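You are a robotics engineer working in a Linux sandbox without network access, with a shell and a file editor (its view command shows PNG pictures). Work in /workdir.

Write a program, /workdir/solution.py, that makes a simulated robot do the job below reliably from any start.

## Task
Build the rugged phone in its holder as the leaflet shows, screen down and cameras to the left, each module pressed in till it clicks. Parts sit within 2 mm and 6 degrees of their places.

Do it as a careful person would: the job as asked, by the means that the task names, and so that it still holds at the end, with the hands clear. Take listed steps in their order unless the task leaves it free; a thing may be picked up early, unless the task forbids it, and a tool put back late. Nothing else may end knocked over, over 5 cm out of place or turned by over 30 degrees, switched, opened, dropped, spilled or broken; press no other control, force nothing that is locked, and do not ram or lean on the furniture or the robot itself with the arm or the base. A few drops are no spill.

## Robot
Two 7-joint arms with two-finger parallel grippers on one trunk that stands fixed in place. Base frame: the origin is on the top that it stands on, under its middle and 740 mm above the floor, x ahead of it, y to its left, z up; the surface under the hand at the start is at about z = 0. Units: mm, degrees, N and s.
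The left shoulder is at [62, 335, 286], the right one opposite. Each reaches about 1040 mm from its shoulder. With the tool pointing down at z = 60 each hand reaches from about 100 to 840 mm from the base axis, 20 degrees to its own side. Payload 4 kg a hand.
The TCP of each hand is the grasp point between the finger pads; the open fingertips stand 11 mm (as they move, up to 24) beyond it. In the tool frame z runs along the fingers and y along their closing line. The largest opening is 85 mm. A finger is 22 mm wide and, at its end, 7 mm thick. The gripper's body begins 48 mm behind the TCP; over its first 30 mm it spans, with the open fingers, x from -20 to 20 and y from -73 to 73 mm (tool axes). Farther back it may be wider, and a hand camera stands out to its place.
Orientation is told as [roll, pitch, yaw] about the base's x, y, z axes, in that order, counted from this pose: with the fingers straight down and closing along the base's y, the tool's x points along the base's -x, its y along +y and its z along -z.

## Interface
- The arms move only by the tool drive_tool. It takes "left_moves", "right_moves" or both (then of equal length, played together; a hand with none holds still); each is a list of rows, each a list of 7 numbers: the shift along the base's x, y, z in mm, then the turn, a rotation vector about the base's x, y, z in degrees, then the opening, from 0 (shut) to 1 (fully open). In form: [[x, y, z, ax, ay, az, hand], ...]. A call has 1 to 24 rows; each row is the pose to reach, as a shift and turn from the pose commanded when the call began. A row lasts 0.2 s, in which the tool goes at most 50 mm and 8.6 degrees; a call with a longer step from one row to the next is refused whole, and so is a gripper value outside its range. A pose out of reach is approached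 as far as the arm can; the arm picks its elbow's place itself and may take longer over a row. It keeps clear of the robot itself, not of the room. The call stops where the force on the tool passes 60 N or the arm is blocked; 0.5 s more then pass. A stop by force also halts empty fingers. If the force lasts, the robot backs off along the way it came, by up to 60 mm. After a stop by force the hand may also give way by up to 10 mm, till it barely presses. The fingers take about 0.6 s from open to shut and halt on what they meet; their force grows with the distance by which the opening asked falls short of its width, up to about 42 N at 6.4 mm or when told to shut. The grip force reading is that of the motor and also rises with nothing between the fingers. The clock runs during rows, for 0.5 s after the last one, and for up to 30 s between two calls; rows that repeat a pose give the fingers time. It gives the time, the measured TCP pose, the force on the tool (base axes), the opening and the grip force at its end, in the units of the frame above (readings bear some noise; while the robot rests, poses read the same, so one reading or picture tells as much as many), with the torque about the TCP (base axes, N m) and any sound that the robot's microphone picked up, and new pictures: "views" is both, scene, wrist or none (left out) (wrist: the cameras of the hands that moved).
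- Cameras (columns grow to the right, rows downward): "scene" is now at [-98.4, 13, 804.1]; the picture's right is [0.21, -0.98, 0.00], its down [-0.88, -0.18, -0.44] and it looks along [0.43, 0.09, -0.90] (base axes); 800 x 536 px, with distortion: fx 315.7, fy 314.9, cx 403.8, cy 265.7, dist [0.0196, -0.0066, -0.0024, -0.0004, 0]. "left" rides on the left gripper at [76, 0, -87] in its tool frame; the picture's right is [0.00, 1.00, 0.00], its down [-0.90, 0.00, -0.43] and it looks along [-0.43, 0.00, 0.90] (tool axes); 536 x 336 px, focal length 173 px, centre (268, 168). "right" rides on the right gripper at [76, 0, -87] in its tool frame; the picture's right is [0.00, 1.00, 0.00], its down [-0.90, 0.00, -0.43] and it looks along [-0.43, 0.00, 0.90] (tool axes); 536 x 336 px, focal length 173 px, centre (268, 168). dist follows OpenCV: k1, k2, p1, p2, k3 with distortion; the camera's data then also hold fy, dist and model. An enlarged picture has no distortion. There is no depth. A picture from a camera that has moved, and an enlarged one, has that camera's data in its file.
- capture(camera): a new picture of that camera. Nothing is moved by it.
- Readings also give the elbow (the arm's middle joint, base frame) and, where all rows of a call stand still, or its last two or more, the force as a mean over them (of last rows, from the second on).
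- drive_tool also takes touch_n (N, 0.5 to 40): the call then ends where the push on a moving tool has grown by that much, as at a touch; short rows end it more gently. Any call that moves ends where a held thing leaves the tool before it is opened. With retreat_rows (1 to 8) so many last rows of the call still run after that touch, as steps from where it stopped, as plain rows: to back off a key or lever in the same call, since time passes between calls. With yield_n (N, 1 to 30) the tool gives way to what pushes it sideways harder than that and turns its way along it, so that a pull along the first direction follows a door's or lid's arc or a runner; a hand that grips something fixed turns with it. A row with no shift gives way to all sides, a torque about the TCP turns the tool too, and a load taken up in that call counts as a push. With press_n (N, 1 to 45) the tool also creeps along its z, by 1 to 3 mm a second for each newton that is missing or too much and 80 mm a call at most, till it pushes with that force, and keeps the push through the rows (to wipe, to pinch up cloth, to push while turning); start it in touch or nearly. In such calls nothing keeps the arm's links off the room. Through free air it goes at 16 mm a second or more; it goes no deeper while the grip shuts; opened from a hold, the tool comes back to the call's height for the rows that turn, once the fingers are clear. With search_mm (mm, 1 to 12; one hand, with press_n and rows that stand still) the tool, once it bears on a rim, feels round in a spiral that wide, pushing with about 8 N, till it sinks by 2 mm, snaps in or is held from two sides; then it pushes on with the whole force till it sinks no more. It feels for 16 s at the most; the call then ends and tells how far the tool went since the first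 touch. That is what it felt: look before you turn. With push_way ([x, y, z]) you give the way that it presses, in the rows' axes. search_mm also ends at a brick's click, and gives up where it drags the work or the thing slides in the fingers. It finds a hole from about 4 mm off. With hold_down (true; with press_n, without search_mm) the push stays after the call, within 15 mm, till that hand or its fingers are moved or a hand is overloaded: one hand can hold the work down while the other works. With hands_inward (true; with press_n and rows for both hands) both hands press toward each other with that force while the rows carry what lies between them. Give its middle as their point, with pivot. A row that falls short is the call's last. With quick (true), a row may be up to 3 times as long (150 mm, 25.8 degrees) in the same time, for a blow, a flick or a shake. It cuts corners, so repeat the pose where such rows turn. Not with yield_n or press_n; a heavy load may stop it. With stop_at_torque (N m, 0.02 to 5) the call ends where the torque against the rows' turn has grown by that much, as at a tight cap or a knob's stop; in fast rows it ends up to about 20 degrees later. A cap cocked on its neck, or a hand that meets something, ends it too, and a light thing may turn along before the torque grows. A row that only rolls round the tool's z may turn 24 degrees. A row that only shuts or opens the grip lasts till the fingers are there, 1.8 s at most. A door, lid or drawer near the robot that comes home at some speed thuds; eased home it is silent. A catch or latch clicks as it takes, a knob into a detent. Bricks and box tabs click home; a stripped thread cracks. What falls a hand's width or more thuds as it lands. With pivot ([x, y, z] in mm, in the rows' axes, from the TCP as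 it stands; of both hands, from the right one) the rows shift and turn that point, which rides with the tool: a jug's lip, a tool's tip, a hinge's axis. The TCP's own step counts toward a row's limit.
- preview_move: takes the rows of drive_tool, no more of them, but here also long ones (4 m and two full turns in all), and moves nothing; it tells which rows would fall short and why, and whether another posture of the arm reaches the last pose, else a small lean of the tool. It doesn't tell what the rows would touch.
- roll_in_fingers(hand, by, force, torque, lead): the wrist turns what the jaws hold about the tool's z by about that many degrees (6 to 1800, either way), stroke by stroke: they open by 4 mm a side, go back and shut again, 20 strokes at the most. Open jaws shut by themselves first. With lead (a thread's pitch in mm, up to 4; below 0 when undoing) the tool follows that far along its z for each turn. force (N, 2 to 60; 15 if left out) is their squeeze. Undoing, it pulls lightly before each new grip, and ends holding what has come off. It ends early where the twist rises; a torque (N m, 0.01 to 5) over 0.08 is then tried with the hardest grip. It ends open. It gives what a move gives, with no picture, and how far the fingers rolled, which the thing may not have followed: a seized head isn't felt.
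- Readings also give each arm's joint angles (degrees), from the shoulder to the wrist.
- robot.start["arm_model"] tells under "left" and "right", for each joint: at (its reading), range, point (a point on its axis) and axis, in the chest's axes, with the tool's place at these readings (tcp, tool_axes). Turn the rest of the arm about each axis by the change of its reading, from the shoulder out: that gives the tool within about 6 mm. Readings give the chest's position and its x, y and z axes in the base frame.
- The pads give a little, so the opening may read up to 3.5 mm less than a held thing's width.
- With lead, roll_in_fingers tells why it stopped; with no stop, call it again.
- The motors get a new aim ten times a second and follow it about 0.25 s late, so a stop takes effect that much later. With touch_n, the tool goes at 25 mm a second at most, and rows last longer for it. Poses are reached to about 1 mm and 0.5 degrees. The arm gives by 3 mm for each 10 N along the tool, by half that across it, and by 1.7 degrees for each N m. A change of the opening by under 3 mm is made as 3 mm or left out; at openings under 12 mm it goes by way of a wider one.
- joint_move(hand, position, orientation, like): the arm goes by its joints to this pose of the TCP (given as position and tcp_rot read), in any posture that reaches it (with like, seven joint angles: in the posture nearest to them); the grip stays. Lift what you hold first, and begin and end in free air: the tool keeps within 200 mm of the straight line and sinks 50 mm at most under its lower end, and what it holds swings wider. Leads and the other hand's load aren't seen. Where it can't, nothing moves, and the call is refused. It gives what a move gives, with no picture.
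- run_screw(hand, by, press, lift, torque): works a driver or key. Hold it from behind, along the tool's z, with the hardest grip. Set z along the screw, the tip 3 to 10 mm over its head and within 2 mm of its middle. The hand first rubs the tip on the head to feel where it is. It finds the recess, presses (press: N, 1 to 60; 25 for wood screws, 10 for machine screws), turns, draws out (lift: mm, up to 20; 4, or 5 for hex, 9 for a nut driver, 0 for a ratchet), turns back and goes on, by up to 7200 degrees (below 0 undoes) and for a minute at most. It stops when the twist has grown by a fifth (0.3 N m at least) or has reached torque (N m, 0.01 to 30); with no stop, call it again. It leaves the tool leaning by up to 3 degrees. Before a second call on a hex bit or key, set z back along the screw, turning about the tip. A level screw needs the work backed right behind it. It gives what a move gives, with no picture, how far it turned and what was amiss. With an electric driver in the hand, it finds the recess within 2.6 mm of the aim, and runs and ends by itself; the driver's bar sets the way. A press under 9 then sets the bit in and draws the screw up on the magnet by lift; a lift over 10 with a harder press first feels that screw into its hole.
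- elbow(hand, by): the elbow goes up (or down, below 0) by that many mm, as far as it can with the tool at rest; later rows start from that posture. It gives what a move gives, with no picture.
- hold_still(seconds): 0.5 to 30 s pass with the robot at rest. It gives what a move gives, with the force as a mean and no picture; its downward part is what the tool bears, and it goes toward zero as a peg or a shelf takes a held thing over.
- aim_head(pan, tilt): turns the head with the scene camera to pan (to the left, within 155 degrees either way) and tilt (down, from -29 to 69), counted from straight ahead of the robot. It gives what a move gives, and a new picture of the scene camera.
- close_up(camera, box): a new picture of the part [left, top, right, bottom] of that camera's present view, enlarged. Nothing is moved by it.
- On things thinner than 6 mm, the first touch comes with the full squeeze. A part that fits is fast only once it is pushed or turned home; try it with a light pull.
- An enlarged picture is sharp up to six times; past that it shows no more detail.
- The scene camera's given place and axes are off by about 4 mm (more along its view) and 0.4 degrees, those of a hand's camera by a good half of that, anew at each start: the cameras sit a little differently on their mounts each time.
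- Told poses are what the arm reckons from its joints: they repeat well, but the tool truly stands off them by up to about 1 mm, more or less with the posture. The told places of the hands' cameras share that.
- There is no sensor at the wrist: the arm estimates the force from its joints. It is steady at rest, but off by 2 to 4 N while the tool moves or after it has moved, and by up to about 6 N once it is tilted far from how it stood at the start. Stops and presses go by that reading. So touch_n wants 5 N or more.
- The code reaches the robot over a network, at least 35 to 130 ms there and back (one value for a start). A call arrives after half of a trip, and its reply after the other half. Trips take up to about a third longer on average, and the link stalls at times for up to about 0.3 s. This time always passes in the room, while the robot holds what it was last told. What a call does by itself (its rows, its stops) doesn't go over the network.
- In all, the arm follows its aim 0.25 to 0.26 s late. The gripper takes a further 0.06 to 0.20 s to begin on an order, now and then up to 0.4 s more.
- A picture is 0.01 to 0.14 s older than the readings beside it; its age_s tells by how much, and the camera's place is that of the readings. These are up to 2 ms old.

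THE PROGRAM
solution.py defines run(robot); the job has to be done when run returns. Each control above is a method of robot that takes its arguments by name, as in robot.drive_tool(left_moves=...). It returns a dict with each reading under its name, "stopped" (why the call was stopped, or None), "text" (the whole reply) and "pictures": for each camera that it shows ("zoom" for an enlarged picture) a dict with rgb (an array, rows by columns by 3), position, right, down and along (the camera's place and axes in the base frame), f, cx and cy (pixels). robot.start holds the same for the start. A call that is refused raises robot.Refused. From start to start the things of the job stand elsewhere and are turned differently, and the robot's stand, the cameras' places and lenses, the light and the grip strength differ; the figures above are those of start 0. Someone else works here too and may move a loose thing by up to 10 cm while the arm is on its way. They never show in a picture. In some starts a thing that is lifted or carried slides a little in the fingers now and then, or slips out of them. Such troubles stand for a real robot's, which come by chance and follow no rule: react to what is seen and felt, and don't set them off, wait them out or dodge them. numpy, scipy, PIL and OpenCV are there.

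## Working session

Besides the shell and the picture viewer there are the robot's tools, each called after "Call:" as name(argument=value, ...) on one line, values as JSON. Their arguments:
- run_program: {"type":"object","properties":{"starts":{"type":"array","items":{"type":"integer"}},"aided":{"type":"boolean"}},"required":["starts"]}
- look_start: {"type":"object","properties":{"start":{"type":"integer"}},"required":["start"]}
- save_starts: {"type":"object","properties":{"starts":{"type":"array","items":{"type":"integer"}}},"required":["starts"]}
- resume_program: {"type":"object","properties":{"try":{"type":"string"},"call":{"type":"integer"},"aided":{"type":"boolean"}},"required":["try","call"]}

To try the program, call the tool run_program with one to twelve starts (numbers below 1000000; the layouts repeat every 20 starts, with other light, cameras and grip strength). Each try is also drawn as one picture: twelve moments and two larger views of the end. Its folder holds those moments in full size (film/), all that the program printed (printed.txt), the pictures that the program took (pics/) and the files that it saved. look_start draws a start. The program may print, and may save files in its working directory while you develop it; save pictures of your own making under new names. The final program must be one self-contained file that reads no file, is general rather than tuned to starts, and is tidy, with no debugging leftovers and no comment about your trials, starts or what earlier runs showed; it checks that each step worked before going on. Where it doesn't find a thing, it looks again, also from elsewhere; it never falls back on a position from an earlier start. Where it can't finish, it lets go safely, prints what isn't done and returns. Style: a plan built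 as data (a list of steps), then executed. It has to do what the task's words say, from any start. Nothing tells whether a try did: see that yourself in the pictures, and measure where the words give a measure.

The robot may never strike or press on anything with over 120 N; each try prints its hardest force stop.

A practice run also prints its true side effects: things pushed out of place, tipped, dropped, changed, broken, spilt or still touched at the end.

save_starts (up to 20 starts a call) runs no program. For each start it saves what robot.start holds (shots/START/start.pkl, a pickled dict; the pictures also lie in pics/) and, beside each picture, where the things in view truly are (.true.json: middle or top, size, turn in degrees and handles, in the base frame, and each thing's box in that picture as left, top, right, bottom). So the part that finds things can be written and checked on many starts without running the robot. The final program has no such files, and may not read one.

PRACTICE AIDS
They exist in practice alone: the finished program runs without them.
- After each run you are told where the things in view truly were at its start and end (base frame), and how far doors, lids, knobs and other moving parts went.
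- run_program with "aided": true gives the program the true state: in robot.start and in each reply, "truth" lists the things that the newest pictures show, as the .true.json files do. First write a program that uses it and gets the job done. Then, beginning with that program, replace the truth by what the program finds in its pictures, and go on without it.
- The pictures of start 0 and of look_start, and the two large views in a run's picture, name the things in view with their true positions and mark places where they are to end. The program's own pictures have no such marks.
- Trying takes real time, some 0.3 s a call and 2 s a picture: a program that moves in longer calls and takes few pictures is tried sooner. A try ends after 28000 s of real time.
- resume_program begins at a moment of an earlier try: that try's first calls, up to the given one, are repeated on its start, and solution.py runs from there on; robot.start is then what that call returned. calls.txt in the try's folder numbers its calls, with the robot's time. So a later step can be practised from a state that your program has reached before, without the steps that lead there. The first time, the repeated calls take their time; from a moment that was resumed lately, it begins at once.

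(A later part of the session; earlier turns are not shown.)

Call:
run_program(starts=[148,149,150,151,152,153,154,155,156,157,158,159])

```text
start 148: the program ran to its end; ended at 2067 s after 1295 calls; force stops 0; side effects: none; picture: runs/072_start148/film.png
truly, at the start (base frame, mm): screen frame middle [214.0, -9.0, 16.0], turned -104.0 degrees; vibration coin motor middle [285.0, 269.0, 15.0], turned -120.0 degrees; earpiece middle [364.0, 289.0, 16.0], turned -123.0 degrees; antenna block middle [397.0, 216.0, 16.0], turned -123.0 degrees; main board middle [286.0, -206.0, 16.0], turned -66.0 degrees; charge board middle [420.0, 263.0, 16.0], turned -111.0 degrees; loudspeaker middle [240.0, 176.0, 16.0], turned -114.0 degrees; copper shield middle [375.0, 169.0, 15.0], turned -118.0 degrees; card module middle [263.0, 223.0, 15.0], turned -110.0 degrees; large camera middle [341.0, 243.0, 17.0], turned -117.0 degrees; medium camera middle [308.0, 316.0, 16.0], turned -123.0 degrees; small camera middle [352.0, 122.0, 16.0], turned -115.0 degrees; phone cell middle [209.0, -239.0, 17.0], turned -68.0 degrees; charging coil middle [235.0, -311.0, 14.0], turned -65.0 degrees; red power link middle [316.0, 190.0, 17.0], turned -116.0 degrees; orange bridge ribbon middle [319.0, -305.0, 17.0], turned -69.0 degrees
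truly, at the end (base frame, mm): screen frame middle [373.0, -20.0, 23.0], turned -90.0 degrees; vibration coin motor middle [355.0, 48.0, 26.0], turned -127.0 degrees; earpiece middle [373.0, 48.0, 27.0], turned -90.0 degrees; antenna block middle [391.0, 48.0, 27.0], turned -90.0 degrees; main board middle [373.0, 16.0, 27.0], turned -90.0 degrees; charge board middle [386.0, -78.0, 27.0], turned -89.0 degrees; copper shield middle [390.0, 12.0, 28.0], turned -90.0 degrees; card module middle [356.0, 12.0, 28.0], turned -90.0 degrees; large camera middle [356.0, 31.0, 29.0], turned -89.0 degrees; medium camera middle [373.0, 31.0, 29.0], turned -89.0 degrees; small camera middle [389.0, 31.0, 29.0], turned -90.0 degrees; red power link middle [359.0, -9.0, 29.0], turned -90.0 degrees; orange bridge ribbon middle [386.0, -38.0, 29.0], turned -90.0 degrees; green back cover middle [373.0, -20.0, 31.0], turned -90.0 degrees; camera window middle [272.0, -362.0, 15.0], turned -63.0 degrees; fingerprint reader middle [524.0, 75.0, 6.0], turned -10.0 degrees
cell: the left arm did not finish a move: stopped in row 9 (left hand): the held thing left the tool; the commanded pose is now the measured one
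cell: the left arm did not finish a move: stopped in row 5 (left hand): the held thing left the tool; the commanded pose is now the measured one
cell: the fingers missed it
fingerprint reader: the right arm did not finish a move: stopped in row 12 (right hand): the held thing left the tool; the commanded pose is now the measured one
fingerprint reader: what lies there is something else
fingerprint reader: what lies there is something else
fingerprint reader: what lies there is something else
fingerprint reader: what lies there is something else
fingerprint reader: what lies there is something else
fingerprint reader: what lies there is something else
fingerprint reader: what lies there is something else
fingerprint reader: what lies there is something else
fingerprint reader: the left arm did not finish a move: out of reach
fingerprint reader: what lies there is something else
fingerprint reader: the right arm did not finish a move: out of reach
fingerprint reader: the left arm did not finish a move: out of reach
fingerprint reader: what lies there is something else
fingerprint reader: what lies there is something else
fingerprint reader: what lies there is something else
fingerprint reader: it is not where it was seen
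fingerprint reader: what lies there is something else
fingerprint reader: what lies there is something else
fingerprint reader: what lies there is something else
fingerprint reader: what lies there is something else
fingerprint reader: it is not where it was seen
fingerprint reader: what lies there is something else
fingerprint reader: it is not where it was seen
fingerprint reader: it is not where it was seen
fingerprint reader: it is not where it was seen
Stopped at the fingerprint reader: it is not to be seen. Not fitted: fingerprint reader, camera window

start 149: the program ran to its end; ended at 554 s after 337 calls; force stops 0; side effects: none; picture: runs/072_start149/film.png
truly, at the start (base frame, mm): screen frame middle [138.0, -111.0, 16.0], turned -17.0 degrees; earpiece middle [82.0, 192.0, 16.0], turned -50.0 degrees; main board middle [382.0, -242.0, 16.0], turned -83.0 degrees; charge board middle [124.0, 237.0, 16.0], turned -38.0 degrees; loudspeaker middle [156.0, 41.0, 16.0], turned -41.0 degrees; copper shield middle [201.0, 167.0, 15.0], turned -44.0 degrees; card module middle [117.0, 76.0, 15.0], turned -37.0 degrees; large camera middle [121.0, 156.0, 17.0], turned -44.0 degrees; medium camera middle [40.0, 146.0, 16.0], turned -50.0 degrees; phone cell middle [298.0, -250.0, 17.0], turned -85.0 degrees; charging coil middle [302.0, -326.0, 14.0], turned -82.0 degrees; red power link middle [163.0, 117.0, 17.0], turned -43.0 degrees; orange bridge ribbon middle [385.0, -346.0, 17.0], turned -86.0 degrees; green back cover middle [350.0, 35.0, 7.0], turned -55.0 degrees; camera window middle [322.0, -387.0, 15.0], turned -80.0 degrees; orange finger grip middle [436.0, -341.0, 15.0], turned -83.0 degrees
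truly, at the end (base frame, mm): screen frame middle [280.0, -32.0, 25.0], turned -42.0 degrees; main board middle [382.0, -242.0, 16.0], turned -83.0 degrees; charge board middle [124.0, 237.0, 16.0], turned -38.0 degrees; loudspeaker middle [156.0, 41.0, 16.0], turned -41.0 degrees; copper shield middle [201.0, 167.0, 15.0], turned -44.0 degrees; card module middle [117.0, 76.0, 15.0], turned -37.0 degrees; large camera middle [121.0, 156.0, 17.0], turned -44.0 degrees; medium camera middle [40.0, 146.0, 16.0], turned -50.0 degrees; phone cell middle [298.0, -250.0, 17.0], turned -85.0 degrees; charging coil middle [302.0, -326.0, 14.0], turned -82.0 degrees; red power link middle [163.0, 117.0, 17.0], turned -43.0 degrees; orange bridge ribbon middle [385.0, -346.0, 17.0], turned -86.0 degrees; green back cover middle [350.0, 35.0, 7.0], turned -55.0 degrees; camera window middle [322.0, -387.0, 15.0], turned -80.0 degrees; orange finger grip middle [436.0, -341.0, 15.0], turned -83.0 degrees
coin motor: the phone does not look as it should
coin motor: the phone does not look as it should
coin motor: the phone does not look as it should
coin motor: the phone does not look as it should
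coin motor: the phone does not look as it should
coin motor: what lies there is something else
coin motor: the phone does not look as it should
coin motor: what lies there is something else
coin motor: the phone does not look as it should
coin motor: the phone does not look as it should
coin motor: what lies there is something else
Stopped at the coin motor: it is not to be seen. Not fitted: coin motor, main board, loudspeaker, charge board, card module, copper shield, small camera, medium camera, large camera, cell, bridge ribbon, power link, charging coil, back cover, finger grip, fingerprint reader, camera window

start 150: the program ran to its end; ended at 1264 s after 889 calls; force stops 0; side effects: none; picture: runs/072_start150/film.png
truly, at the start (base frame, mm): screen frame middle [252.0, -71.0, 16.0], turned -70.0 degrees; earpiece middle [277.0, 326.0, 16.0], turned -74.0 degrees; antenna block middle [354.0, 303.0, 16.0], turned -74.0 degrees; main board middle [365.0, -260.0, 16.0], turned -84.0 degrees; charge board middle [334.0, 350.0, 16.0], turned -63.0 degrees; loudspeaker middle [281.0, 158.0, 16.0], turned -65.0 degrees; copper shield middle [375.0, 255.0, 15.0], turned -69.0 degrees; card module middle [261.0, 206.0, 15.0], turned -61.0 degrees; large camera middle [297.0, 278.0, 17.0], turned -68.0 degrees; medium camera middle [220.0, 302.0, 16.0], turned -74.0 degrees; small camera middle [395.0, 207.0, 16.0], turned -66.0 degrees; phone cell middle [282.0, -268.0, 17.0], turned -86.0 degrees; charging coil middle [284.0, -344.0, 14.0], turned -83.0 degrees; red power link middle [320.0, 225.0, 17.0], turned -67.0 degrees; orange bridge ribbon middle [366.0, -365.0, 17.0], turned -87.0 degrees; green back cover middle [473.0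, 0.0, 7.0], turned -86.0 degrees
truly, at the end (base frame, mm): screen frame middle [373.0, -20.0, 23.0], turned -90.0 degrees; earpiece middle [373.0, 48.0, 27.0], turned -90.0 degrees; antenna block middle [391.0, 48.0, 27.0], turned -90.0 degrees; main board middle [373.0, 16.0, 27.0], turned -89.0 degrees; charge board middle [386.0, -78.0, 27.0], turned -92.0 degrees; loudspeaker middle [360.0, -78.0, 27.0], turned -90.0 degrees; copper shield middle [390.0, 12.0, 27.0], turned -90.0 degrees; card module middle [356.0, 12.0, 27.0], turned -90.0 degrees; large camera middle [356.0, 31.0, 29.0], turned -89.0 degrees; small camera middle [389.0, 31.0, 29.0], turned -90.0 degrees; phone cell middle [373.0, -38.0, 28.0], turned -90.0 degrees; red power link middle [360.0, -9.0, 29.0], turned -90.0 degrees; orange bridge ribbon middle [386.0, -38.0, 29.0], turned -90.0 degrees; green back cover middle [373.0, -20.0, 31.0], turned -90.0 degrees; camera window middle [373.0, 31.0, 38.0], turned -90.0 degrees; fingerprint reader middle [373.0, 4.0, 38.0], turned -81.0 degrees
main board: it slipped out of the fingers

start 151: the program ran to its end; ended at 1452 s after 998 calls; force stops 0; side effects: none; picture: runs/072_start151/film.png
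truly, at the start (base frame, mm): screen frame middle [231.0, -71.0, 16.0], turned -102.0 degrees; earpiece middle [240.0, 326.0, 16.0], turned -65.0 degrees; main board middle [286.0, -242.0, 16.0], turned -74.0 degrees; charge board middle [292.0, 359.0, 16.0], turned -53.0 degrees; loudspeaker middle [272.0, 161.0, 16.0], turned -56.0 degrees; copper shield middle [348.0, 272.0, 15.0], turned -59.0 degrees; card module middle [244.0, 205.0, 15.0], turned -52.0 degrees; large camera middle [268.0, 282.0, 17.0], turned -58.0 degrees; medium camera middle [188.0, 292.0, 16.0], turned -65.0 degrees; small camera middle [376.0, 228.0, 16.0], turned -57.0 degrees; phone cell middle [205.0, -263.0, 17.0], turned -76.0 degrees; charging coil middle [220.0, -338.0, 14.0], turned -73.0 degrees; red power link middle [299.0, 233.0, 17.0], turned -58.0 degrees; orange bridge ribbon middle [304.0, -344.0, 17.0], turned -77.0 degrees; green back cover middle [469.0, -35.0, 7.0], turned -91.0 degrees; camera window middle [249.0, -394.0, 15.0], turned -71.0 degrees
truly, at the end (base frame, mm): screen frame middle [373.0, -20.0, 23.0], turned -90.0 degrees; copper shield middle [390.0, 12.0, 28.0], turned -90.0 degrees; small camera middle [390.0, 31.0, 29.0], turned -90.0 degrees; green back cover middle [373.0, -20.0, 31.0], turned -90.0 degrees; camera window middle [373.0, 31.0, 38.0], turned -90.0 degrees; fingerprint reader middle [373.0, 4.0, 38.0], turned -58.0 degrees; orange finger grip middle [373.0, -48.0, 38.0], turned -90.0 degrees
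main board: the left arm did not finish a move: stopped in row 8 (left hand): the held thing left the tool; the commanded pose is now the measured one
main board: it is not where it was seen
bridge ribbon: the right arm did not finish a move: stopped in row 20 (right hand): the held thing left the tool; the commanded pose is now the measured one
charging coil: the left arm did not finish a move: stopped in row 20 (left hand): the held thing left the tool; the commanded pose is now the measured one

start 152: the program ran to its end; ended at 1206 s after 867 calls; force stops 0; side effects: none; picture: runs/072_start152/film.png
truly, at the start (base frame, mm): screen frame middle [184.0, 129.0, 16.0], turned -117.0 degrees; earpiece middle [298.0, 488.0, 16.0], turned -80.0 degrees; antenna block middle [373.0, 457.0, 16.0], turned -79.0 degrees; main board middle [240.0, -42.0, 16.0], turned -87.0 degrees; charge board middle [357.0, 507.0, 16.0], turned -68.0 degrees; loudspeaker middle [286.0, 321.0, 16.0], turned -71.0 degrees; copper shield middle [388.0, 408.0, 15.0], turned -74.0 degrees; card module middle [270.0, 370.0, 15.0], turned -67.0 degrees; large camera middle [314.0, 439.0, 17.0], turned -74.0 degrees; medium camera middle [239.0, 469.0, 16.0], turned -80.0 degrees; small camera middle [404.0, 358.0, 16.0], turned -72.0 degrees; phone cell middle [156.0, -46.0, 17.0], turned -88.0 degrees; charging coil middle [156.0, -122.0, 14.0], turned -85.0 degrees; red power link middle [331.0, 383.0, 17.0], turned -73.0 degrees; orange bridge ribbon middle [237.0, -146.0, 17.0], turned -89.0 degrees; green back cover middle [416.0, 126.0, 7.0], turned -92.0 degrees
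truly, at the end (base frame, mm): screen frame middle [323.0, 130.0, 23.0], turned -90.0 degrees; main board middle [323.0, 165.0, 27.0], turned -90.0 degrees; charge board middle [336.0, 71.0, 27.0], turned -89.0 degrees; loudspeaker middle [310.0, 71.0, 27.0], turned -90.0 degrees; copper shield middle [340.0, 161.0, 28.0], turned -90.0 degrees; card module middle [306.0, 161.0, 28.0], turned -90.0 degrees; large camera middle [306.0, 181.0, 29.0], turned -89.0 degrees; medium camera middle [323.0, 181.0, 29.0], turned -89.0 degrees; red power link middle [309.0, 140.0, 29.0], turned -91.0 degrees; orange bridge ribbon middle [335.0, 112.0, 29.0], turned -90.0 degrees; green back cover middle [323.0, 130.0, 31.0], turned -90.0 degrees; camera window middle [323.0, 181.0, 38.0], turned -90.0 degrees; fingerprint reader middle [323.0, 154.0, 38.0], turned -69.0 degrees; orange finger grip middle [323.0, 102.0, 38.0], turned -90.0 degrees

start 153: the program ran to its end; ended at 1396 s after 934 calls; force stops 0; side effects: none; picture: runs/072_start153/film.png
truly, at the start (base frame, mm): screen frame middle [236.0, -35.0, 16.0], turned -80.0 degrees; earpiece middle [269.0, 315.0, 16.0], turned -73.0 degrees; antenna block middle [347.0, 292.0, 16.0], turned -73.0 degrees; main board middle [328.0, -262.0, 16.0], turned -127.0 degrees; charge board middle [326.0, 340.0, 16.0], turned -62.0 degrees; loudspeaker middle [276.0, 147.0, 16.0], turned -64.0 degrees; copper shield middle [368.0, 245.0, 15.0], turned -68.0 degrees; card module middle [255.0, 194.0, 15.0], turned -61.0 degrees; large camera middle [291.0, 267.0, 17.0], turned -67.0 degrees; medium camera middle [213.0, 289.0, 16.0], turned -73.0 degrees; phone cell middle [262.0, -211.0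, 17.0], turned -129.0 degrees; charging coil middle [212.0, -268.0, 14.0], turned -126.0 degrees; red power link middle [314.0, 214.0, 17.0], turned -66.0 degrees; orange bridge ribbon middle [258.0, -339.0, 17.0], turned -130.0 degrees; green back cover middle [467.0, -46.0, 7.0], turned -80.0 degrees; camera window middle [185.0, -326.0, 15.0], turned -124.0 degrees
truly, at the end (base frame, mm): screen frame middle [373.0, -20.0, 23.0], turned -90.0 degrees; earpiece middle [373.0, 47.0, 27.0], turned -90.0 degrees; antenna block middle [391.0, 47.0, 27.0], turned -90.0 degrees; main board middle [373.0, 15.0, 27.0], turned -91.0 degrees; charge board middle [386.0, -79.0, 27.0], turned -90.0 degrees; loudspeaker middle [360.0, -79.0, 27.0], turned -90.0 degrees; copper shield middle [390.0, 11.0, 28.0], turned -90.0 degrees; card module middle [356.0, 11.0, 28.0], turned -90.0 degrees; large camera middle [356.0, 31.0, 29.0], turned -90.0 degrees; phone cell middle [373.0, -38.0, 28.0], turned -90.0 degrees; red power link middle [359.0, -10.0, 29.0], turned -90.0 degrees; orange bridge ribbon middle [385.0, -39.0, 29.0], turned -90.0 degrees; green back cover middle [373.0, -20.0, 31.0], turned -90.0 degrees; camera window middle [374.0, 31.0, 38.0], turned -90.0 degrees; fingerprint reader middle [373.0, 4.0, 38.0], turned -68.0 degrees; orange finger grip middle [373.0, -48.0, 38.0], turned -90.0 degrees
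camera window: the left arm did not finish a move: stopped in row 8 (left hand): the held thing left the tool; the commanded pose is now the measured one

start 154: the program ran to its end; ended at 1269 s after 869 calls; force stops 0; side effects: none; picture: runs/072_start154/film.png
truly, at the start (base frame, mm): screen frame middle [218.0, 171.0, 16.0], turned -53.0 degrees; vibration coin motor middle [234.0, 462.0, 15.0], turned -125.0 degrees; earpiece middle [314.0, 475.0, 16.0], turned -128.0 degrees; antenna block middle [341.0, 399.0, 16.0], turned -127.0 degrees; main board middle [302.0, -51.0, 16.0], turned -115.0 degrees; charge board middle [367.0, 444.0, 16.0], turned -116.0 degrees; loudspeaker middle [182.0, 372.0, 16.0], turned -119.0 degrees; copper shield middle [315.0, 354.0, 15.0], turned -122.0 degrees; card module middle [208.0, 417.0, 15.0], turned -115.0 degrees; large camera middle [288.0, 431.0, 17.0], turned -122.0 degrees; medium camera middle [260.0, 507.0, 16.0], turned -128.0 degrees; small camera middle [289.0, 309.0, 16.0], turned -120.0 degrees; phone cell middle [226.0, -14.0, 17.0], turned -117.0 degrees; charging coil middle [189.0, -81.0, 14.0], turned -114.0 degrees; red power link middle [258.0, 381.0, 17.0], turned -121.0 degrees; orange bridge ribbon middle [249.0, -141.0, 17.0], turned -118.0 degrees
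truly, at the end (base frame, mm): screen frame middle [373.0, 180.0, 23.0], turned -90.0 degrees; vibration coin motor middle [355.0, 248.0, 26.0], turned -127.0 degrees; earpiece middle [373.0, 248.0, 27.0], turned -90.0 degrees; charge board middle [386.0, 122.0, 27.0], turned -88.0 degrees; copper shield middle [390.0, 212.0, 28.0], turned -90.0 degrees; card module middle [356.0, 212.0, 28.0], turned -89.0 degrees; large camera middle [356.0, 231.0, 29.0], turned -89.0 degrees; medium camera middle [373.0, 231.0, 29.0], turned -87.0 degrees; small camera middle [389.0, 231.0, 29.0], turned -89.0 degrees; red power link middle [359.0, 191.0, 29.0], turned -91.0 degrees; green back cover middle [373.0, 180.0, 31.0], turned -90.0 degrees; camera window middle [373.0, 231.0, 38.0], turned -90.0 degrees; fingerprint reader middle [373.0, 204.0, 38.0], turned -118.0 degrees; orange finger grip middle [373.0, 152.0, 38.0], turned -90.0 degrees

start 155: the program ran to its end; ended at 1266 s after 874 calls; force stops 0; side effects: none; picture: runs/072_start155/film.png
truly, at the start (base frame, mm): screen frame middle [256.0, 85.0, 16.0], turned -94.0 degrees; antenna block middle [483.0, 261.0, 16.0], turned -101.0 degrees; main board middle [400.0, -192.0, 16.0], turned -117.0 degrees; charge board middle [487.0, 313.0, 16.0], turned -90.0 degrees; loudspeaker middle [352.0, 167.0, 16.0], turned -93.0 degrees; copper shield middle [480.0, 210.0, 15.0], turned -96.0 degrees; card module middle [356.0, 219.0, 15.0], turned -89.0 degrees; large camera middle [422.0, 266.0, 17.0], turned -95.0 degrees; medium camera middle [364.0, 322.0, 16.0], turned -102.0 degrees; small camera middle [476.0, 158.0, 16.0], turned -94.0 degrees; phone cell middle [326.0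, -153.0, 17.0], turned -118.0 degrees; charging coil middle [287.0, -219.0, 14.0], turned -115.0 degrees; red power link middle [417.0, 208.0, 17.0], turned -95.0 degrees; orange bridge ribbon middle [345.0, -281.0, 17.0], turned -119.0 degrees; green back cover middle [473.0, 10.0, 7.0], turned -103.0 degrees; camera window middle [271.0, -280.0, 15.0], turned -113.0 degrees
truly, at the end (base frame, mm): screen frame middle [373.0, 30.0, 23.0], turned -90.0 degrees; main board middle [373.0, 65.0, 27.0], turned -90.0 degrees; charge board middle [386.0, -29.0, 27.0], turned -91.0 degrees; loudspeaker middle [360.0, -29.0, 27.0], turned -91.0 degrees; copper shield middle [390.0, 61.0, 28.0], turned -90.0 degrees; card module middle [356.0, 61.0, 28.0], turned -90.0 degrees; large camera middle [356.0, 81.0, 29.0], turned -88.0 degrees; medium camera middle [373.0, 81.0, 29.0], turned -93.0 degrees; phone cell middle [373.0, 12.0, 28.0], turned -90.0 degrees; charging coil middle [363.0, 6.0, 32.0], turned -89.0 degrees; red power link middle [359.0, 40.0, 29.0], turned -90.0 degrees; orange bridge ribbon middle [385.0, 11.0, 29.0], turned -90.0 degrees; green back cover middle [373.0, 30.0, 31.0], turned -90.0 degrees; camera window middle [373.0, 81.0, 38.0], turned -90.0 degrees; fingerprint reader middle [373.0, 54.0, 38.0], turned -91.0 degrees; orange finger grip middle [373.0, 2.0, 38.0], turned -90.0 degrees

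start 156: the program ran to its end; ended at 1270 s after 876 calls; force stops 0; side effects: none; picture: runs/072_start156/film.png
truly, at the start (base frame, mm): screen frame middle [206.0, 9.0, 16.0], turned -91.0 degrees; vibration coin motor middle [350.0, 377.0, 15.0], turned -133.0 degrees; earpiece middle [430.0, 379.0, 16.0], turned -135.0 degrees; antenna block middle [447.0, 300.0, 16.0], turned -135.0 degrees; main board middle [403.0, -193.0, 16.0], turned -109.0 degrees; charge board middle [479.0, 341.0, 16.0], turned -124.0 degrees; loudspeaker middle [285.0, 295.0, 16.0], turned -127.0 degrees; copper shield middle [415.0, 259.0, 15.0], turned -130.0 degrees; card module middle [317.0, 336.0, 15.0], turned -123.0 degrees; large camera middle [398.0, 338.0, 17.0], turned -129.0 degrees; medium camera middle [382.0, 418.0, 16.0], turned -136.0 degrees; small camera middle [383.0, 218.0, 16.0], turned -128.0 degrees; phone cell middle [324.0, -165.0, 17.0], turned -110.0 degrees; charging coil middle [294.0, -235.0, 14.0], turned -107.0 degrees; red power link middle [363.0, 293.0, 17.0], turned -128.0 degrees; orange bridge ribbon middle [361.0, -288.0, 17.0], turned -111.0 degrees
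truly, at the end (base frame, mm): screen frame middle [373.0, 30.0, 23.0], turned -90.0 degrees; vibration coin motor middle [355.0, 97.0, 26.0], turned -133.0 degrees; earpiece middle [373.0, 97.0, 27.0], turned -90.0 degrees; main board middle [373.0, 65.0, 27.0], turned -90.0 degrees; charge board middle [386.0, -29.0, 27.0], turned -90.0 degrees; copper shield middle [390.0, 61.0, 28.0], turned -90.0 degrees; card module middle [356.0, 62.0, 28.0], turned -90.0 degrees; large camera middle [356.0, 81.0, 29.0], turned -89.0 degrees; medium camera middle [373.0, 81.0, 29.0], turned -179.0 degrees; small camera middle [389.0, 81.0, 29.0], turned -89.0 degrees; phone cell middle [373.0, 12.0, 28.0], turned -90.0 degrees; red power link middle [359.0, 40.0, 29.0], turned -90.0 degrees; green back cover middle [373.0, 30.0, 31.0], turned -90.0 degrees; camera window middle [373.0, 81.0, 38.0], turned -90.0 degrees; fingerprint reader middle [373.0, 54.0, 38.0], turned -125.0 degrees; orange finger grip middle [373.0, 2.0, 38.0], turned -90.0 degrees

start 157: the program ran to its end; ended at 1398 s after 931 calls; force stops 0; side effects: none; picture: runs/072_start157/film.png
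truly, at the start (base frame, mm): screen frame middle [205.0, 151.0, 16.0], turned -83.0 degrees; vibration coin motor middle [206.0, 412.0, 15.0], turned -111.0 degrees; earpiece middle [280.0, 445.0, 16.0], turned -113.0 degrees; antenna block middle [325.0, 378.0, 16.0], turned -113.0 degrees; main board middle [303.0, -48.0, 16.0], turned -98.0 degrees; charge board middle [339.0, 428.0, 16.0], turned -102.0 degrees; loudspeaker middle [177.0, 312.0, 16.0], turned -105.0 degrees; copper shield middle [310.0, 328.0, 15.0], turned -108.0 degrees; card module middle [191.0, 362.0, 15.0], turned -101.0 degrees; large camera middle [265.0, 395.0, 17.0], turned -107.0 degrees; medium camera middle [220.0, 462.0, 16.0], turned -113.0 degrees; small camera middle [296.0, 278.0, 16.0], turned -106.0 degrees; phone cell middle [220.0, -34.0, 17.0], turned -100.0 degrees; charging coil middle [204.0, -109.0, 14.0], turned -97.0 degrees; red power link middle [249.0, 339.0, 17.0], turned -106.0 degrees; orange bridge ribbon middle [279.0, -149.0, 17.0], turned -101.0 degrees
truly, at the end (base frame, mm): screen frame middle [373.0, 130.0, 23.0], turned -90.0 degrees; vibration coin motor middle [355.0, 198.0, 26.0], turned -100.0 degrees; earpiece middle [373.0, 198.0, 27.0], turned -89.0 degrees; main board middle [373.0, 166.0, 27.0], turned -90.0 degrees; charge board middle [386.0, 72.0, 27.0], turned -90.0 degrees; copper shield middle [390.0, 162.0, 28.0], turned -90.0 degrees; large camera middle [356.0, 181.0, 29.0], turned -90.0 degrees; medium camera middle [373.0, 181.0, 29.0], turned -90.0 degrees; small camera middle [389.0, 181.0, 29.0], turned -93.0 degrees; phone cell middle [373.0, 112.0, 28.0], turned -90.0 degrees; red power link middle [359.0, 141.0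, 29.0], turned -90.0 degrees; green back cover middle [373.0, 130.0, 31.0], turned -90.0 degrees; camera window middle [373.0, 181.0, 38.0], turned -90.0 degrees; fingerprint reader middle [373.0, 154.0, 38.0], turned -157.0 degrees; orange finger grip middle [373.0, 102.0, 38.0], turned -90.0 degrees
finger grip: the left arm did not finish a move: stopped in row 10 (left hand): the held thing left the tool; the commanded pose is now the measured one
fingerprint reader: the right arm did not finish a move: stopped in row 4 (right hand): the held thing left the tool; the commanded pose is now the measured one

start 158: the program ran to its end; ended at 1194 s after 866 calls; force stops 0; side effects: none; picture: runs/072_start158/film.png
truly, at the start (base frame, mm): screen frame middle [212.0, 207.0, 16.0], turned -76.0 degrees; vibration coin motor middle [217.0, 467.0, 15.0], turned -109.0 degrees; earpiece middle [289.0, 502.0, 16.0], turned -111.0 degrees; antenna block middle [337.0, 437.0, 16.0], turned -111.0 degrees; main board middle [416.0, 31.0, 16.0], turned -91.0 degrees; charge board middle [350.0, 487.0, 16.0], turned -100.0 degrees; loudspeaker middle [192.0, 366.0, 16.0], turned -102.0 degrees; copper shield middle [325.0, 386.0, 15.0], turned -106.0 degrees; card module middle [204.0, 416.0, 15.0], turned -98.0 degrees; large camera middle [277.0, 452.0, 17.0], turned -105.0 degrees; medium camera middle [229.0, 517.0, 16.0], turned -111.0 degrees; small camera middle [312.0, 336.0, 16.0], turned -104.0 degrees; phone cell middle [333.0, 33.0, 17.0], turned -92.0 degrees; charging coil middle [327.0, -43.0, 14.0], turned -89.0 degrees; red power link middle [263.0, 395.0, 17.0], turned -104.0 degrees; orange bridge ribbon middle [406.0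, -72.0, 17.0], turned -93.0 degrees
truly, at the end (base frame, mm): screen frame middle [373.0, 180.0, 23.0], turned -90.0 degrees; antenna block middle [391.0, 248.0, 27.0], turned -90.0 degrees; main board middle [373.0, 216.0, 27.0], turned -90.0 degrees; charge board middle [386.0, 122.0, 27.0], turned -89.0 degrees; copper shield middle [390.0, 212.0, 28.0], turned -90.0 degrees; small camera middle [389.0, 231.0, 29.0], turned -90.0 degrees; green back cover middle [373.0, 180.0, 31.0], turned -90.0 degrees; camera window middle [373.0, 231.0, 38.0], turned -90.0 degrees; fingerprint reader middle [373.0, 204.0, 38.0], turned -121.0 degrees; orange finger grip middle [373.0, 152.0, 38.0], turned -90.0 degrees

start 159: the program ran to its end; ended at 1368 s after 919 calls; force stops 0; side effects: none; picture: runs/072_start159/film.png
truly, at the start (base frame, mm): screen frame middle [234.0, 30.0, 16.0], turned -84.0 degrees; earpiece middle [302.0, 348.0, 16.0], turned -91.0 degrees; antenna block middle [369.0, 303.0, 16.0], turned -91.0 degrees; main board middle [272.0, -240.0, 16.0], turned -60.0 degrees; charge board middle [363.0, 355.0, 16.0], turned -80.0 degrees; loudspeaker middle [256.0, 186.0, 16.0], turned -83.0 degrees; copper shield middle [374.0, 251.0, 15.0], turned -86.0 degrees; card module middle [251.0, 238.0, 15.0], turned -79.0 degrees; large camera middle [307.0, 296.0, 17.0], turned -85.0 degrees; small camera middle [380.0, 199.0, 16.0], turned -84.0 degrees; phone cell middle [199.0, -281.0, 17.0], turned -61.0 degrees; charging coil middle [233.0, -349.0, 14.0], turned -58.0 degrees; red power link middle [313.0, 239.0, 17.0], turned -84.0 degrees; orange bridge ribbon middle [316.0, -334.0, 17.0], turned -62.0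 degrees; green back cover middle [485.0, -42.0, 7.0], turned -97.0 degrees; camera window middle [276.0, -396.0, 15.0], turned -56.0 degrees
truly, at the end (base frame, mm): screen frame middle [373.0, -20.0, 23.0], turned -90.0 degrees; earpiece middle [373.0, 48.0, 27.0], turned -90.0 degrees; antenna block middle [391.0, 48.0, 27.0], turned -90.0 degrees; main board middle [373.0, 16.0, 27.0], turned -90.0 degrees; charge board middle [386.0, -78.0, 27.0], turned -87.0 degrees; loudspeaker middle [360.0, -78.0, 27.0], turned -90.0 degrees; copper shield middle [390.0, 12.0, 28.0], turned -90.0 degrees; large camera middle [356.0, 31.0, 29.0], turned -89.0 degrees; small camera middle [389.0, 31.0, 29.0], turned -92.0 degrees; red power link middle [359.0, -9.0, 29.0], turned -90.0 degrees; orange bridge ribbon middle [386.0, -38.0, 29.0], turned -90.0 degrees; green back cover middle [373.0, -20.0, 31.0], turned -90.0 degrees; camera window middle [373.0, 31.0, 38.0], turned -90.0 degrees; fingerprint reader middle [373.0, 4.0, 38.0], turned -80.0 degrees; orange finger grip middle [373.0, -48.0, 38.0], turned -90.0 degrees
```

```bash
cd /workdir && ls runs/072_start149 runs/072_start149/film && ls runs/072_start149/pics | wc -l && cat runs/072_start149/printed.txt | head -5 && head -c 3000 runs/072_start149/calls.txt
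```

```text
runs/072_start149:
calls.txt
film
film.png
pics
printed.txt
solution.py

runs/072_start149/film:
00_0s.png
01_28s.png
02_77s.png
03_99s.png
04_123s.png
05_153s.png
06_181s.png
07_225s.png
08_307s.png
09_382s.png
10_468s.png
11_554s.png
256
coin motor: the phone does not look as it should
coin motor: the phone does not look as it should
coin motor: the phone does not look as it should
coin motor: the phone does not look as it should
coin motor: the phone does not look as it should
1 8.0 s joint_move
2 10.0 s drive_tool
3 10.0 s close_up
4 11.8 s drive_tool
5 11.8 s close_up
6 13.6 s drive_tool
7 13.6 s close_up
8 22.0 s joint_move
9 23.9 s drive_tool
10 24.0 s close_up
11 25.8 s drive_tool
12 25.8 s close_up
13 27.6 s drive_tool
14 27.6 s close_up
15 28.1 s close_up
16 28.2 s close_up
17 29.9 s close_up
18 29.9 s close_up
19 37.3 s close_up
20 37.4 s close_up
21 37.4 s close_up
22 37.5 s close_up
23 37.5 s close_up
24 37.5 s close_up
25 71.5 s joint_move
26 72.9 s drive_tool
27 74.2 s drive_tool
28 74.3 s close_up
29 75.5 s drive_tool
30 76.8 s drive_tool
31 76.8 s close_up
32 78.6 s drive_tool
33 81.9 s joint_move
34 83.3 s drive_tool
35 84.6 s drive_tool
36 84.7 s close_up
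37 86.7 s drive_tool
38 88.1 s drive_tool
39 88.1 s close_up
40 89.4 s drive_tool
41 90.4 s drive_tool
42 91.6 s drive_tool
43 93.6 s drive_tool
44 95.5 s drive_tool
45 97.1 s drive_tool
46 98.6 s drive_tool
47 103.0 s drive_tool
48 103.0 s close_up
49 104.2 s drive_tool
50 105.1 s drive_tool
51 106.5 s drive_tool
52 108.4 s drive_tool
53 108.5 s close_up
54 109.5 s drive_tool
55 110.4 s drive_tool
56 111.3 s drive_tool
57 112.7 s drive_tool
58 114.7 s drive_tool
59 114.7 s close_up
60 116.3 s drive_tool
61 117.6 s drive_tool
62 117.7 s close_up
63 118.8 s drive_tool
64 119.7 s drive_tool
65 120.7 s drive_tool
66 122.2 s drive_tool
67 123.2 s drive_tool
68 124.5 s drive_tool
69 124.6 s close_up
70 126.0 s drive_tool
71 130.0 s joint_move
72 134.3 s joint_move
73 135.5 s drive_tool
74 136.8 s drive_tool
75 136.9 s close_up
76 138.1 s drive_tool
77 139.4 s drive_tool
78 139.4 s close_up
79 140.7 s drive_tool
80 142.7 s joint_move
81 144.0 s drive_tool
82 145.4 s drive_tool
83 145.4 s close_up
84 146.6 s drive_tool
85 148.0 s drive_tool
86 148.0 s close_up
87 149.2 s drive_tool
88 150.2 s drive_tool
89 151.3 s drive_tool
90 153.3 s drive_tool
91 155.2 s drive_tool
92 157.2 s drive_tool
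93 159.2 s drive_tool
94 160.7 s drive_tool
95 162.3 s drive_tool
96 166.8 s drive_tool
97 167.8 s drive_tool
98 167.8 s close_up
99 169.0 s drive_tool
100 170.0 s drive_tool
101 171.3 s drive_tool
102 173.3 s drive_tool
103 175.3 s drive_tool
104 175.3 s close_up
105 177.0 s drive_tool
106 178.3 s drive_tool
107 178.4 s close_up
108 179.4 s drive_tool
109 180.4 s drive_tool
110 181.3 s drive_tool
111 182.3 s drive_tool
112 183.8 s drive_tool
113 185.1 s drive_tool
114 191.4 s joint_move
115 192.5 s drive_tool
116 193.9 s drive_tool
117 193.9 s close_up
118 195.1 s drive_tool
119 196.4 s drive_tool
120 196.5 s close_up
121 197.7 s drive_tool
122 200.5 s joint_move
123 202.2 s drive_tool
124 203.6 s drive_tool
125 203.6 s close_up
126 204.8 s drive_tool
127 206.2 s drive_tool
128 206.2 s close_up
129 207.4 s drive_tool
130 208.4 s drive_tool
131 209.6 s drive_tool
132 211.5 s drive_tool
133 213.5 s drive_tool
134 215.4 s drive_tool
135 217.4 s drive_tool
136 218.9 s drive_tool
137 220.5 s drive_tool
138 225.0 s drive_tool
139 226.6 s drive_tool
140 226.7 s close_up
141 229.1
```

View /workdir/runs/072_start149/film.png

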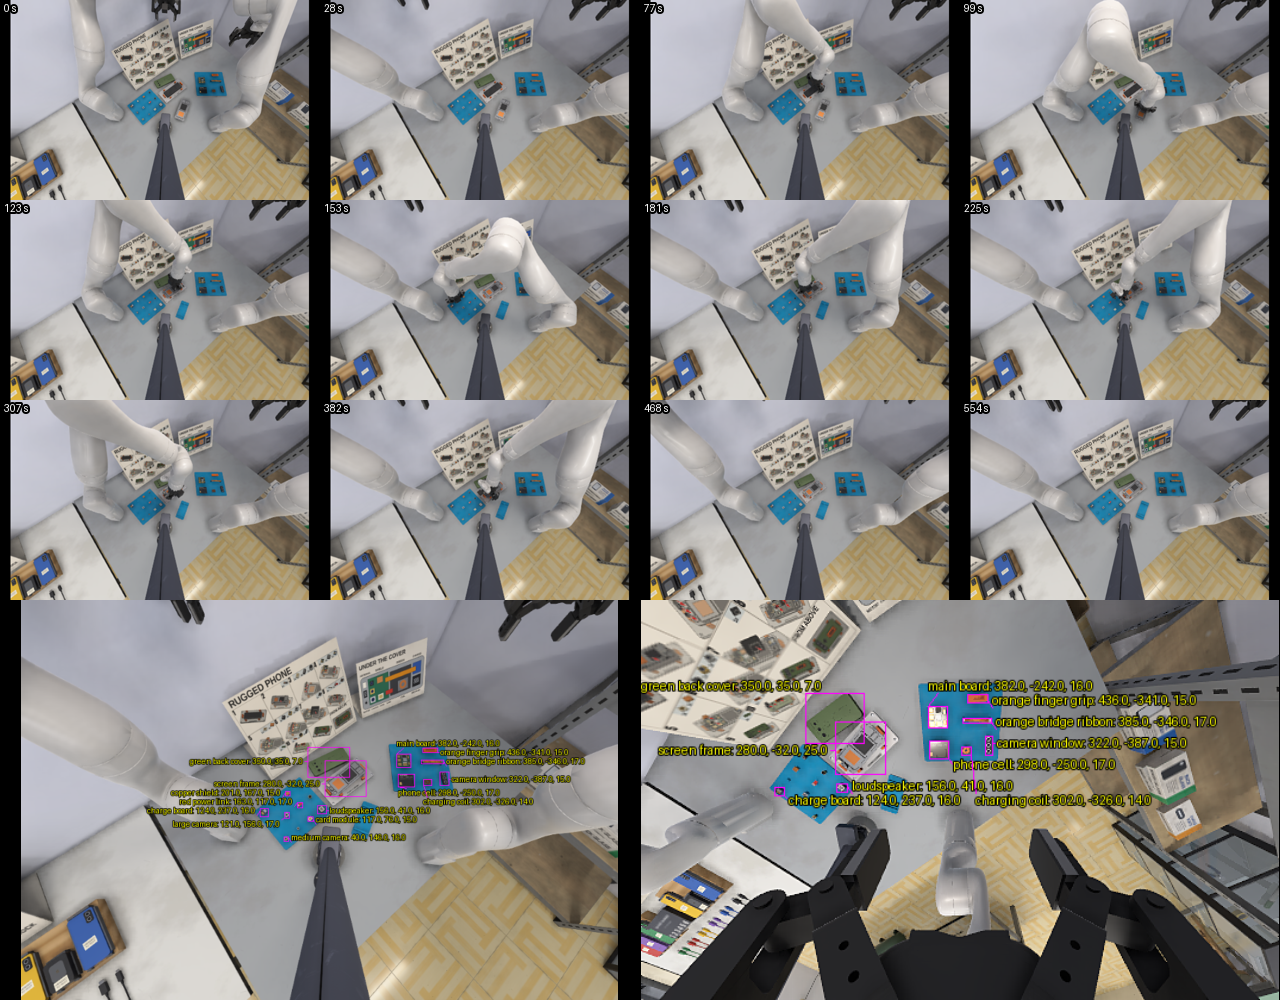

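```bash
cd /workdir && sed -n 136,200p runs/072_start149/calls.txt | tr '\n' ';'; ls runs/072_start149/pics | grep png | tr '\n' ' '; cat dev/show.py | head -30
```

```text
136 218.9 s drive_tool;137 220.5 s drive_tool;138 225.0 s drive_tool;139 226.6 s drive_tool;140 226.7 s close_up;141 229.1 s drive_tool;142 230.1 s drive_tool;143 231.4 s drive_tool;144 233.4 s drive_tool;145 235.3 s drive_tool;146 237.3 s drive_tool;147 239.3 s drive_tool;148 239.3 s close_up;149 241.0 s drive_tool;150 242.3 s drive_tool;151 242.4 s close_up;152 245.8 s drive_tool;153 246.8 s drive_tool;154 247.7 s drive_tool;155 248.7 s drive_tool;156 250.2 s drive_tool;157 251.5 s drive_tool;158 253.8 s joint_move;159 254.9 s drive_tool;160 256.3 s drive_tool;161 256.3 s close_up;162 257.7 s drive_tool;163 259.0 s drive_tool;164 259.1 s close_up;165 260.6 s drive_tool;166 261.8 s drive_tool;167 262.9 s drive_tool;168 266.4 s joint_move;169 266.4 s close_up;170 266.4 s close_up;171 270.0 s close_up;172 270.0 s close_up;173 270.1 s close_up;174 270.1 s close_up;175 270.2 s close_up;176 270.2 s close_up;177 306.7 s joint_move;178 307.9 s drive_tool;179 309.2 s drive_tool;180 309.3 s close_up;181 310.5 s drive_tool;182 311.8 s drive_tool;183 311.9 s close_up;184 313.4 s drive_tool;185 314.6 s drive_tool;186 315.7 s drive_tool;187 321.9 s joint_move;188 322.0 s close_up;189 322.1 s close_up;190 322.1 s close_up;191 322.2 s close_up;192 322.2 s close_up;193 322.2 s close_up;194 322.3 s close_up;195 322.4 s close_up;196 322.4 s close_up;197 322.5 s close_up;198 322.5 s close_up;199 322.6 s close_up;200 322.6 s close_up;000_left.png 000_right.png 000_scene.png 004_zoom.png 006_zoom.png 009_zoom.png 013_zoom.png 015_zoom.png 018_zoom.png 019_zoom.png 020_zoom.png 021_zoom.png 022_zoom.png 023_zoom.png 025_zoom.png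 026_zoom.png 027_zoom.png 028_zoom.png 029_zoom.png 034_zoom.png 038_zoom.png 044_zoom.png 048_zoom.png 059_zoom.png 065_zoom.png 072_zoom.png 076_zoom.png 084_zoom.png 091_zoom.png 095_zoom.png 101_zoom.png 104_zoom.png 118_zoom.png 125_zoom.png 128_zoom.png 140_zoom.png 143_zoom.png 149_zoom.png 152_zoom.png 166_zoom.png 175_zoom.png 178_zoom.png 189_zoom.png 192_zoom.png 198_zoom.png 199_zoom.png 200_zoom.png 201_zoom.png 202_zoom.png 203_zoom.png 204_zoom.png 205_zoom.png 210_zoom.png 213_zoom.png 218_zoom.png 219_zoom.png 220_zoom.png 221_zoom.png 222_zoom.png 223_zoom.png 224_zoom.png 225_zoom.png 226_zoom.png 227_zoom.png 228_zoom.png 229_zoom.png 230_zoom.png 231_zoom.png 232_zoom.png 233_zoom.png 234_zoom.png 235_zoom.png 237_zoom.png 238_zoom.png 239_zoom.png 240_zoom.png 241_zoom.png 242_zoom.png 247_zoom.png 250_zoom.png 259_zoom.png 262_zoom.png 269_zoom.png 272_zoom.png 281_zoom.png 284_zoom.png 289_zoom.png 290_zoom.png 291_zoom.png 292_zoom.png 293_zoom.png 294_zoom.png 295_zoom.png 296_zoom.png 302_zoom.png 305_zoom.png 311_zoom.png 312_zoom.png 313_zoom.png 314_zoom.png 315_zoom.png 316_zoom.png 318_zoom.png 319_zoom.png 320_zoom.png 321_zoom.png 322_zoom.png 323_zoom.png 324_zoom.png 325_zoom.png 326_zoom.png 327_zoom.png 328_zoom.png 329_zoom.png 330_zoom.png 331_zoom.png 332_zoom.png 333_zoom.png 334_zoom.png 335_zoom.png 341_zoom.png 344_zoom.png 349_zoom.png 352_zoom.png 360_zoom.png 363_zoom.png 371_zoom.png 374_zoom.png from lib import *
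run=sys.argv[1]; ims=[];names=[]
R=records(run); S=int(sys.argv[2])
for spec in sys.argv[3:]:
    part,tag,*opt=spec.split(':')
    for r in R:
        if part in(r['part'],'*') and r['tag'].startswith(tag):
            m=Model([Face(*f) for f in r['faces']]); m.edges=r.get('edges') or m.edges; pose=Pose(r['p'],r['R'])
            for v in map(unpack2,r['views'][-1:] if 'l' in opt else r['views']):
                try: P=pose.apply(visible_edges(m,pose,v)[0])
                except Trouble: P=pose.apply(m.edges[0])
                im=overlay(v,P if 'n' not in opt else P[:0],2)
                if 'f' not in opt: im=crop(v,im,m.corners(pose),2,22)
                k=S/max(im.shape[:2]); ims.append(cv2.resize(im,None,fx=k,fy=k,interpolation=cv2.INTER_AREA if k<1 else cv2.INTER_CUBIC)); names.append(f"{r['part']} {r['tag']} {r['support']:.2f}")
ims,names=ims[:int(__import__('os').environ.get('N',12))],names
mont(ims,min(len(ims),max(1,1500//S)),'../pics/a.png',names)
```

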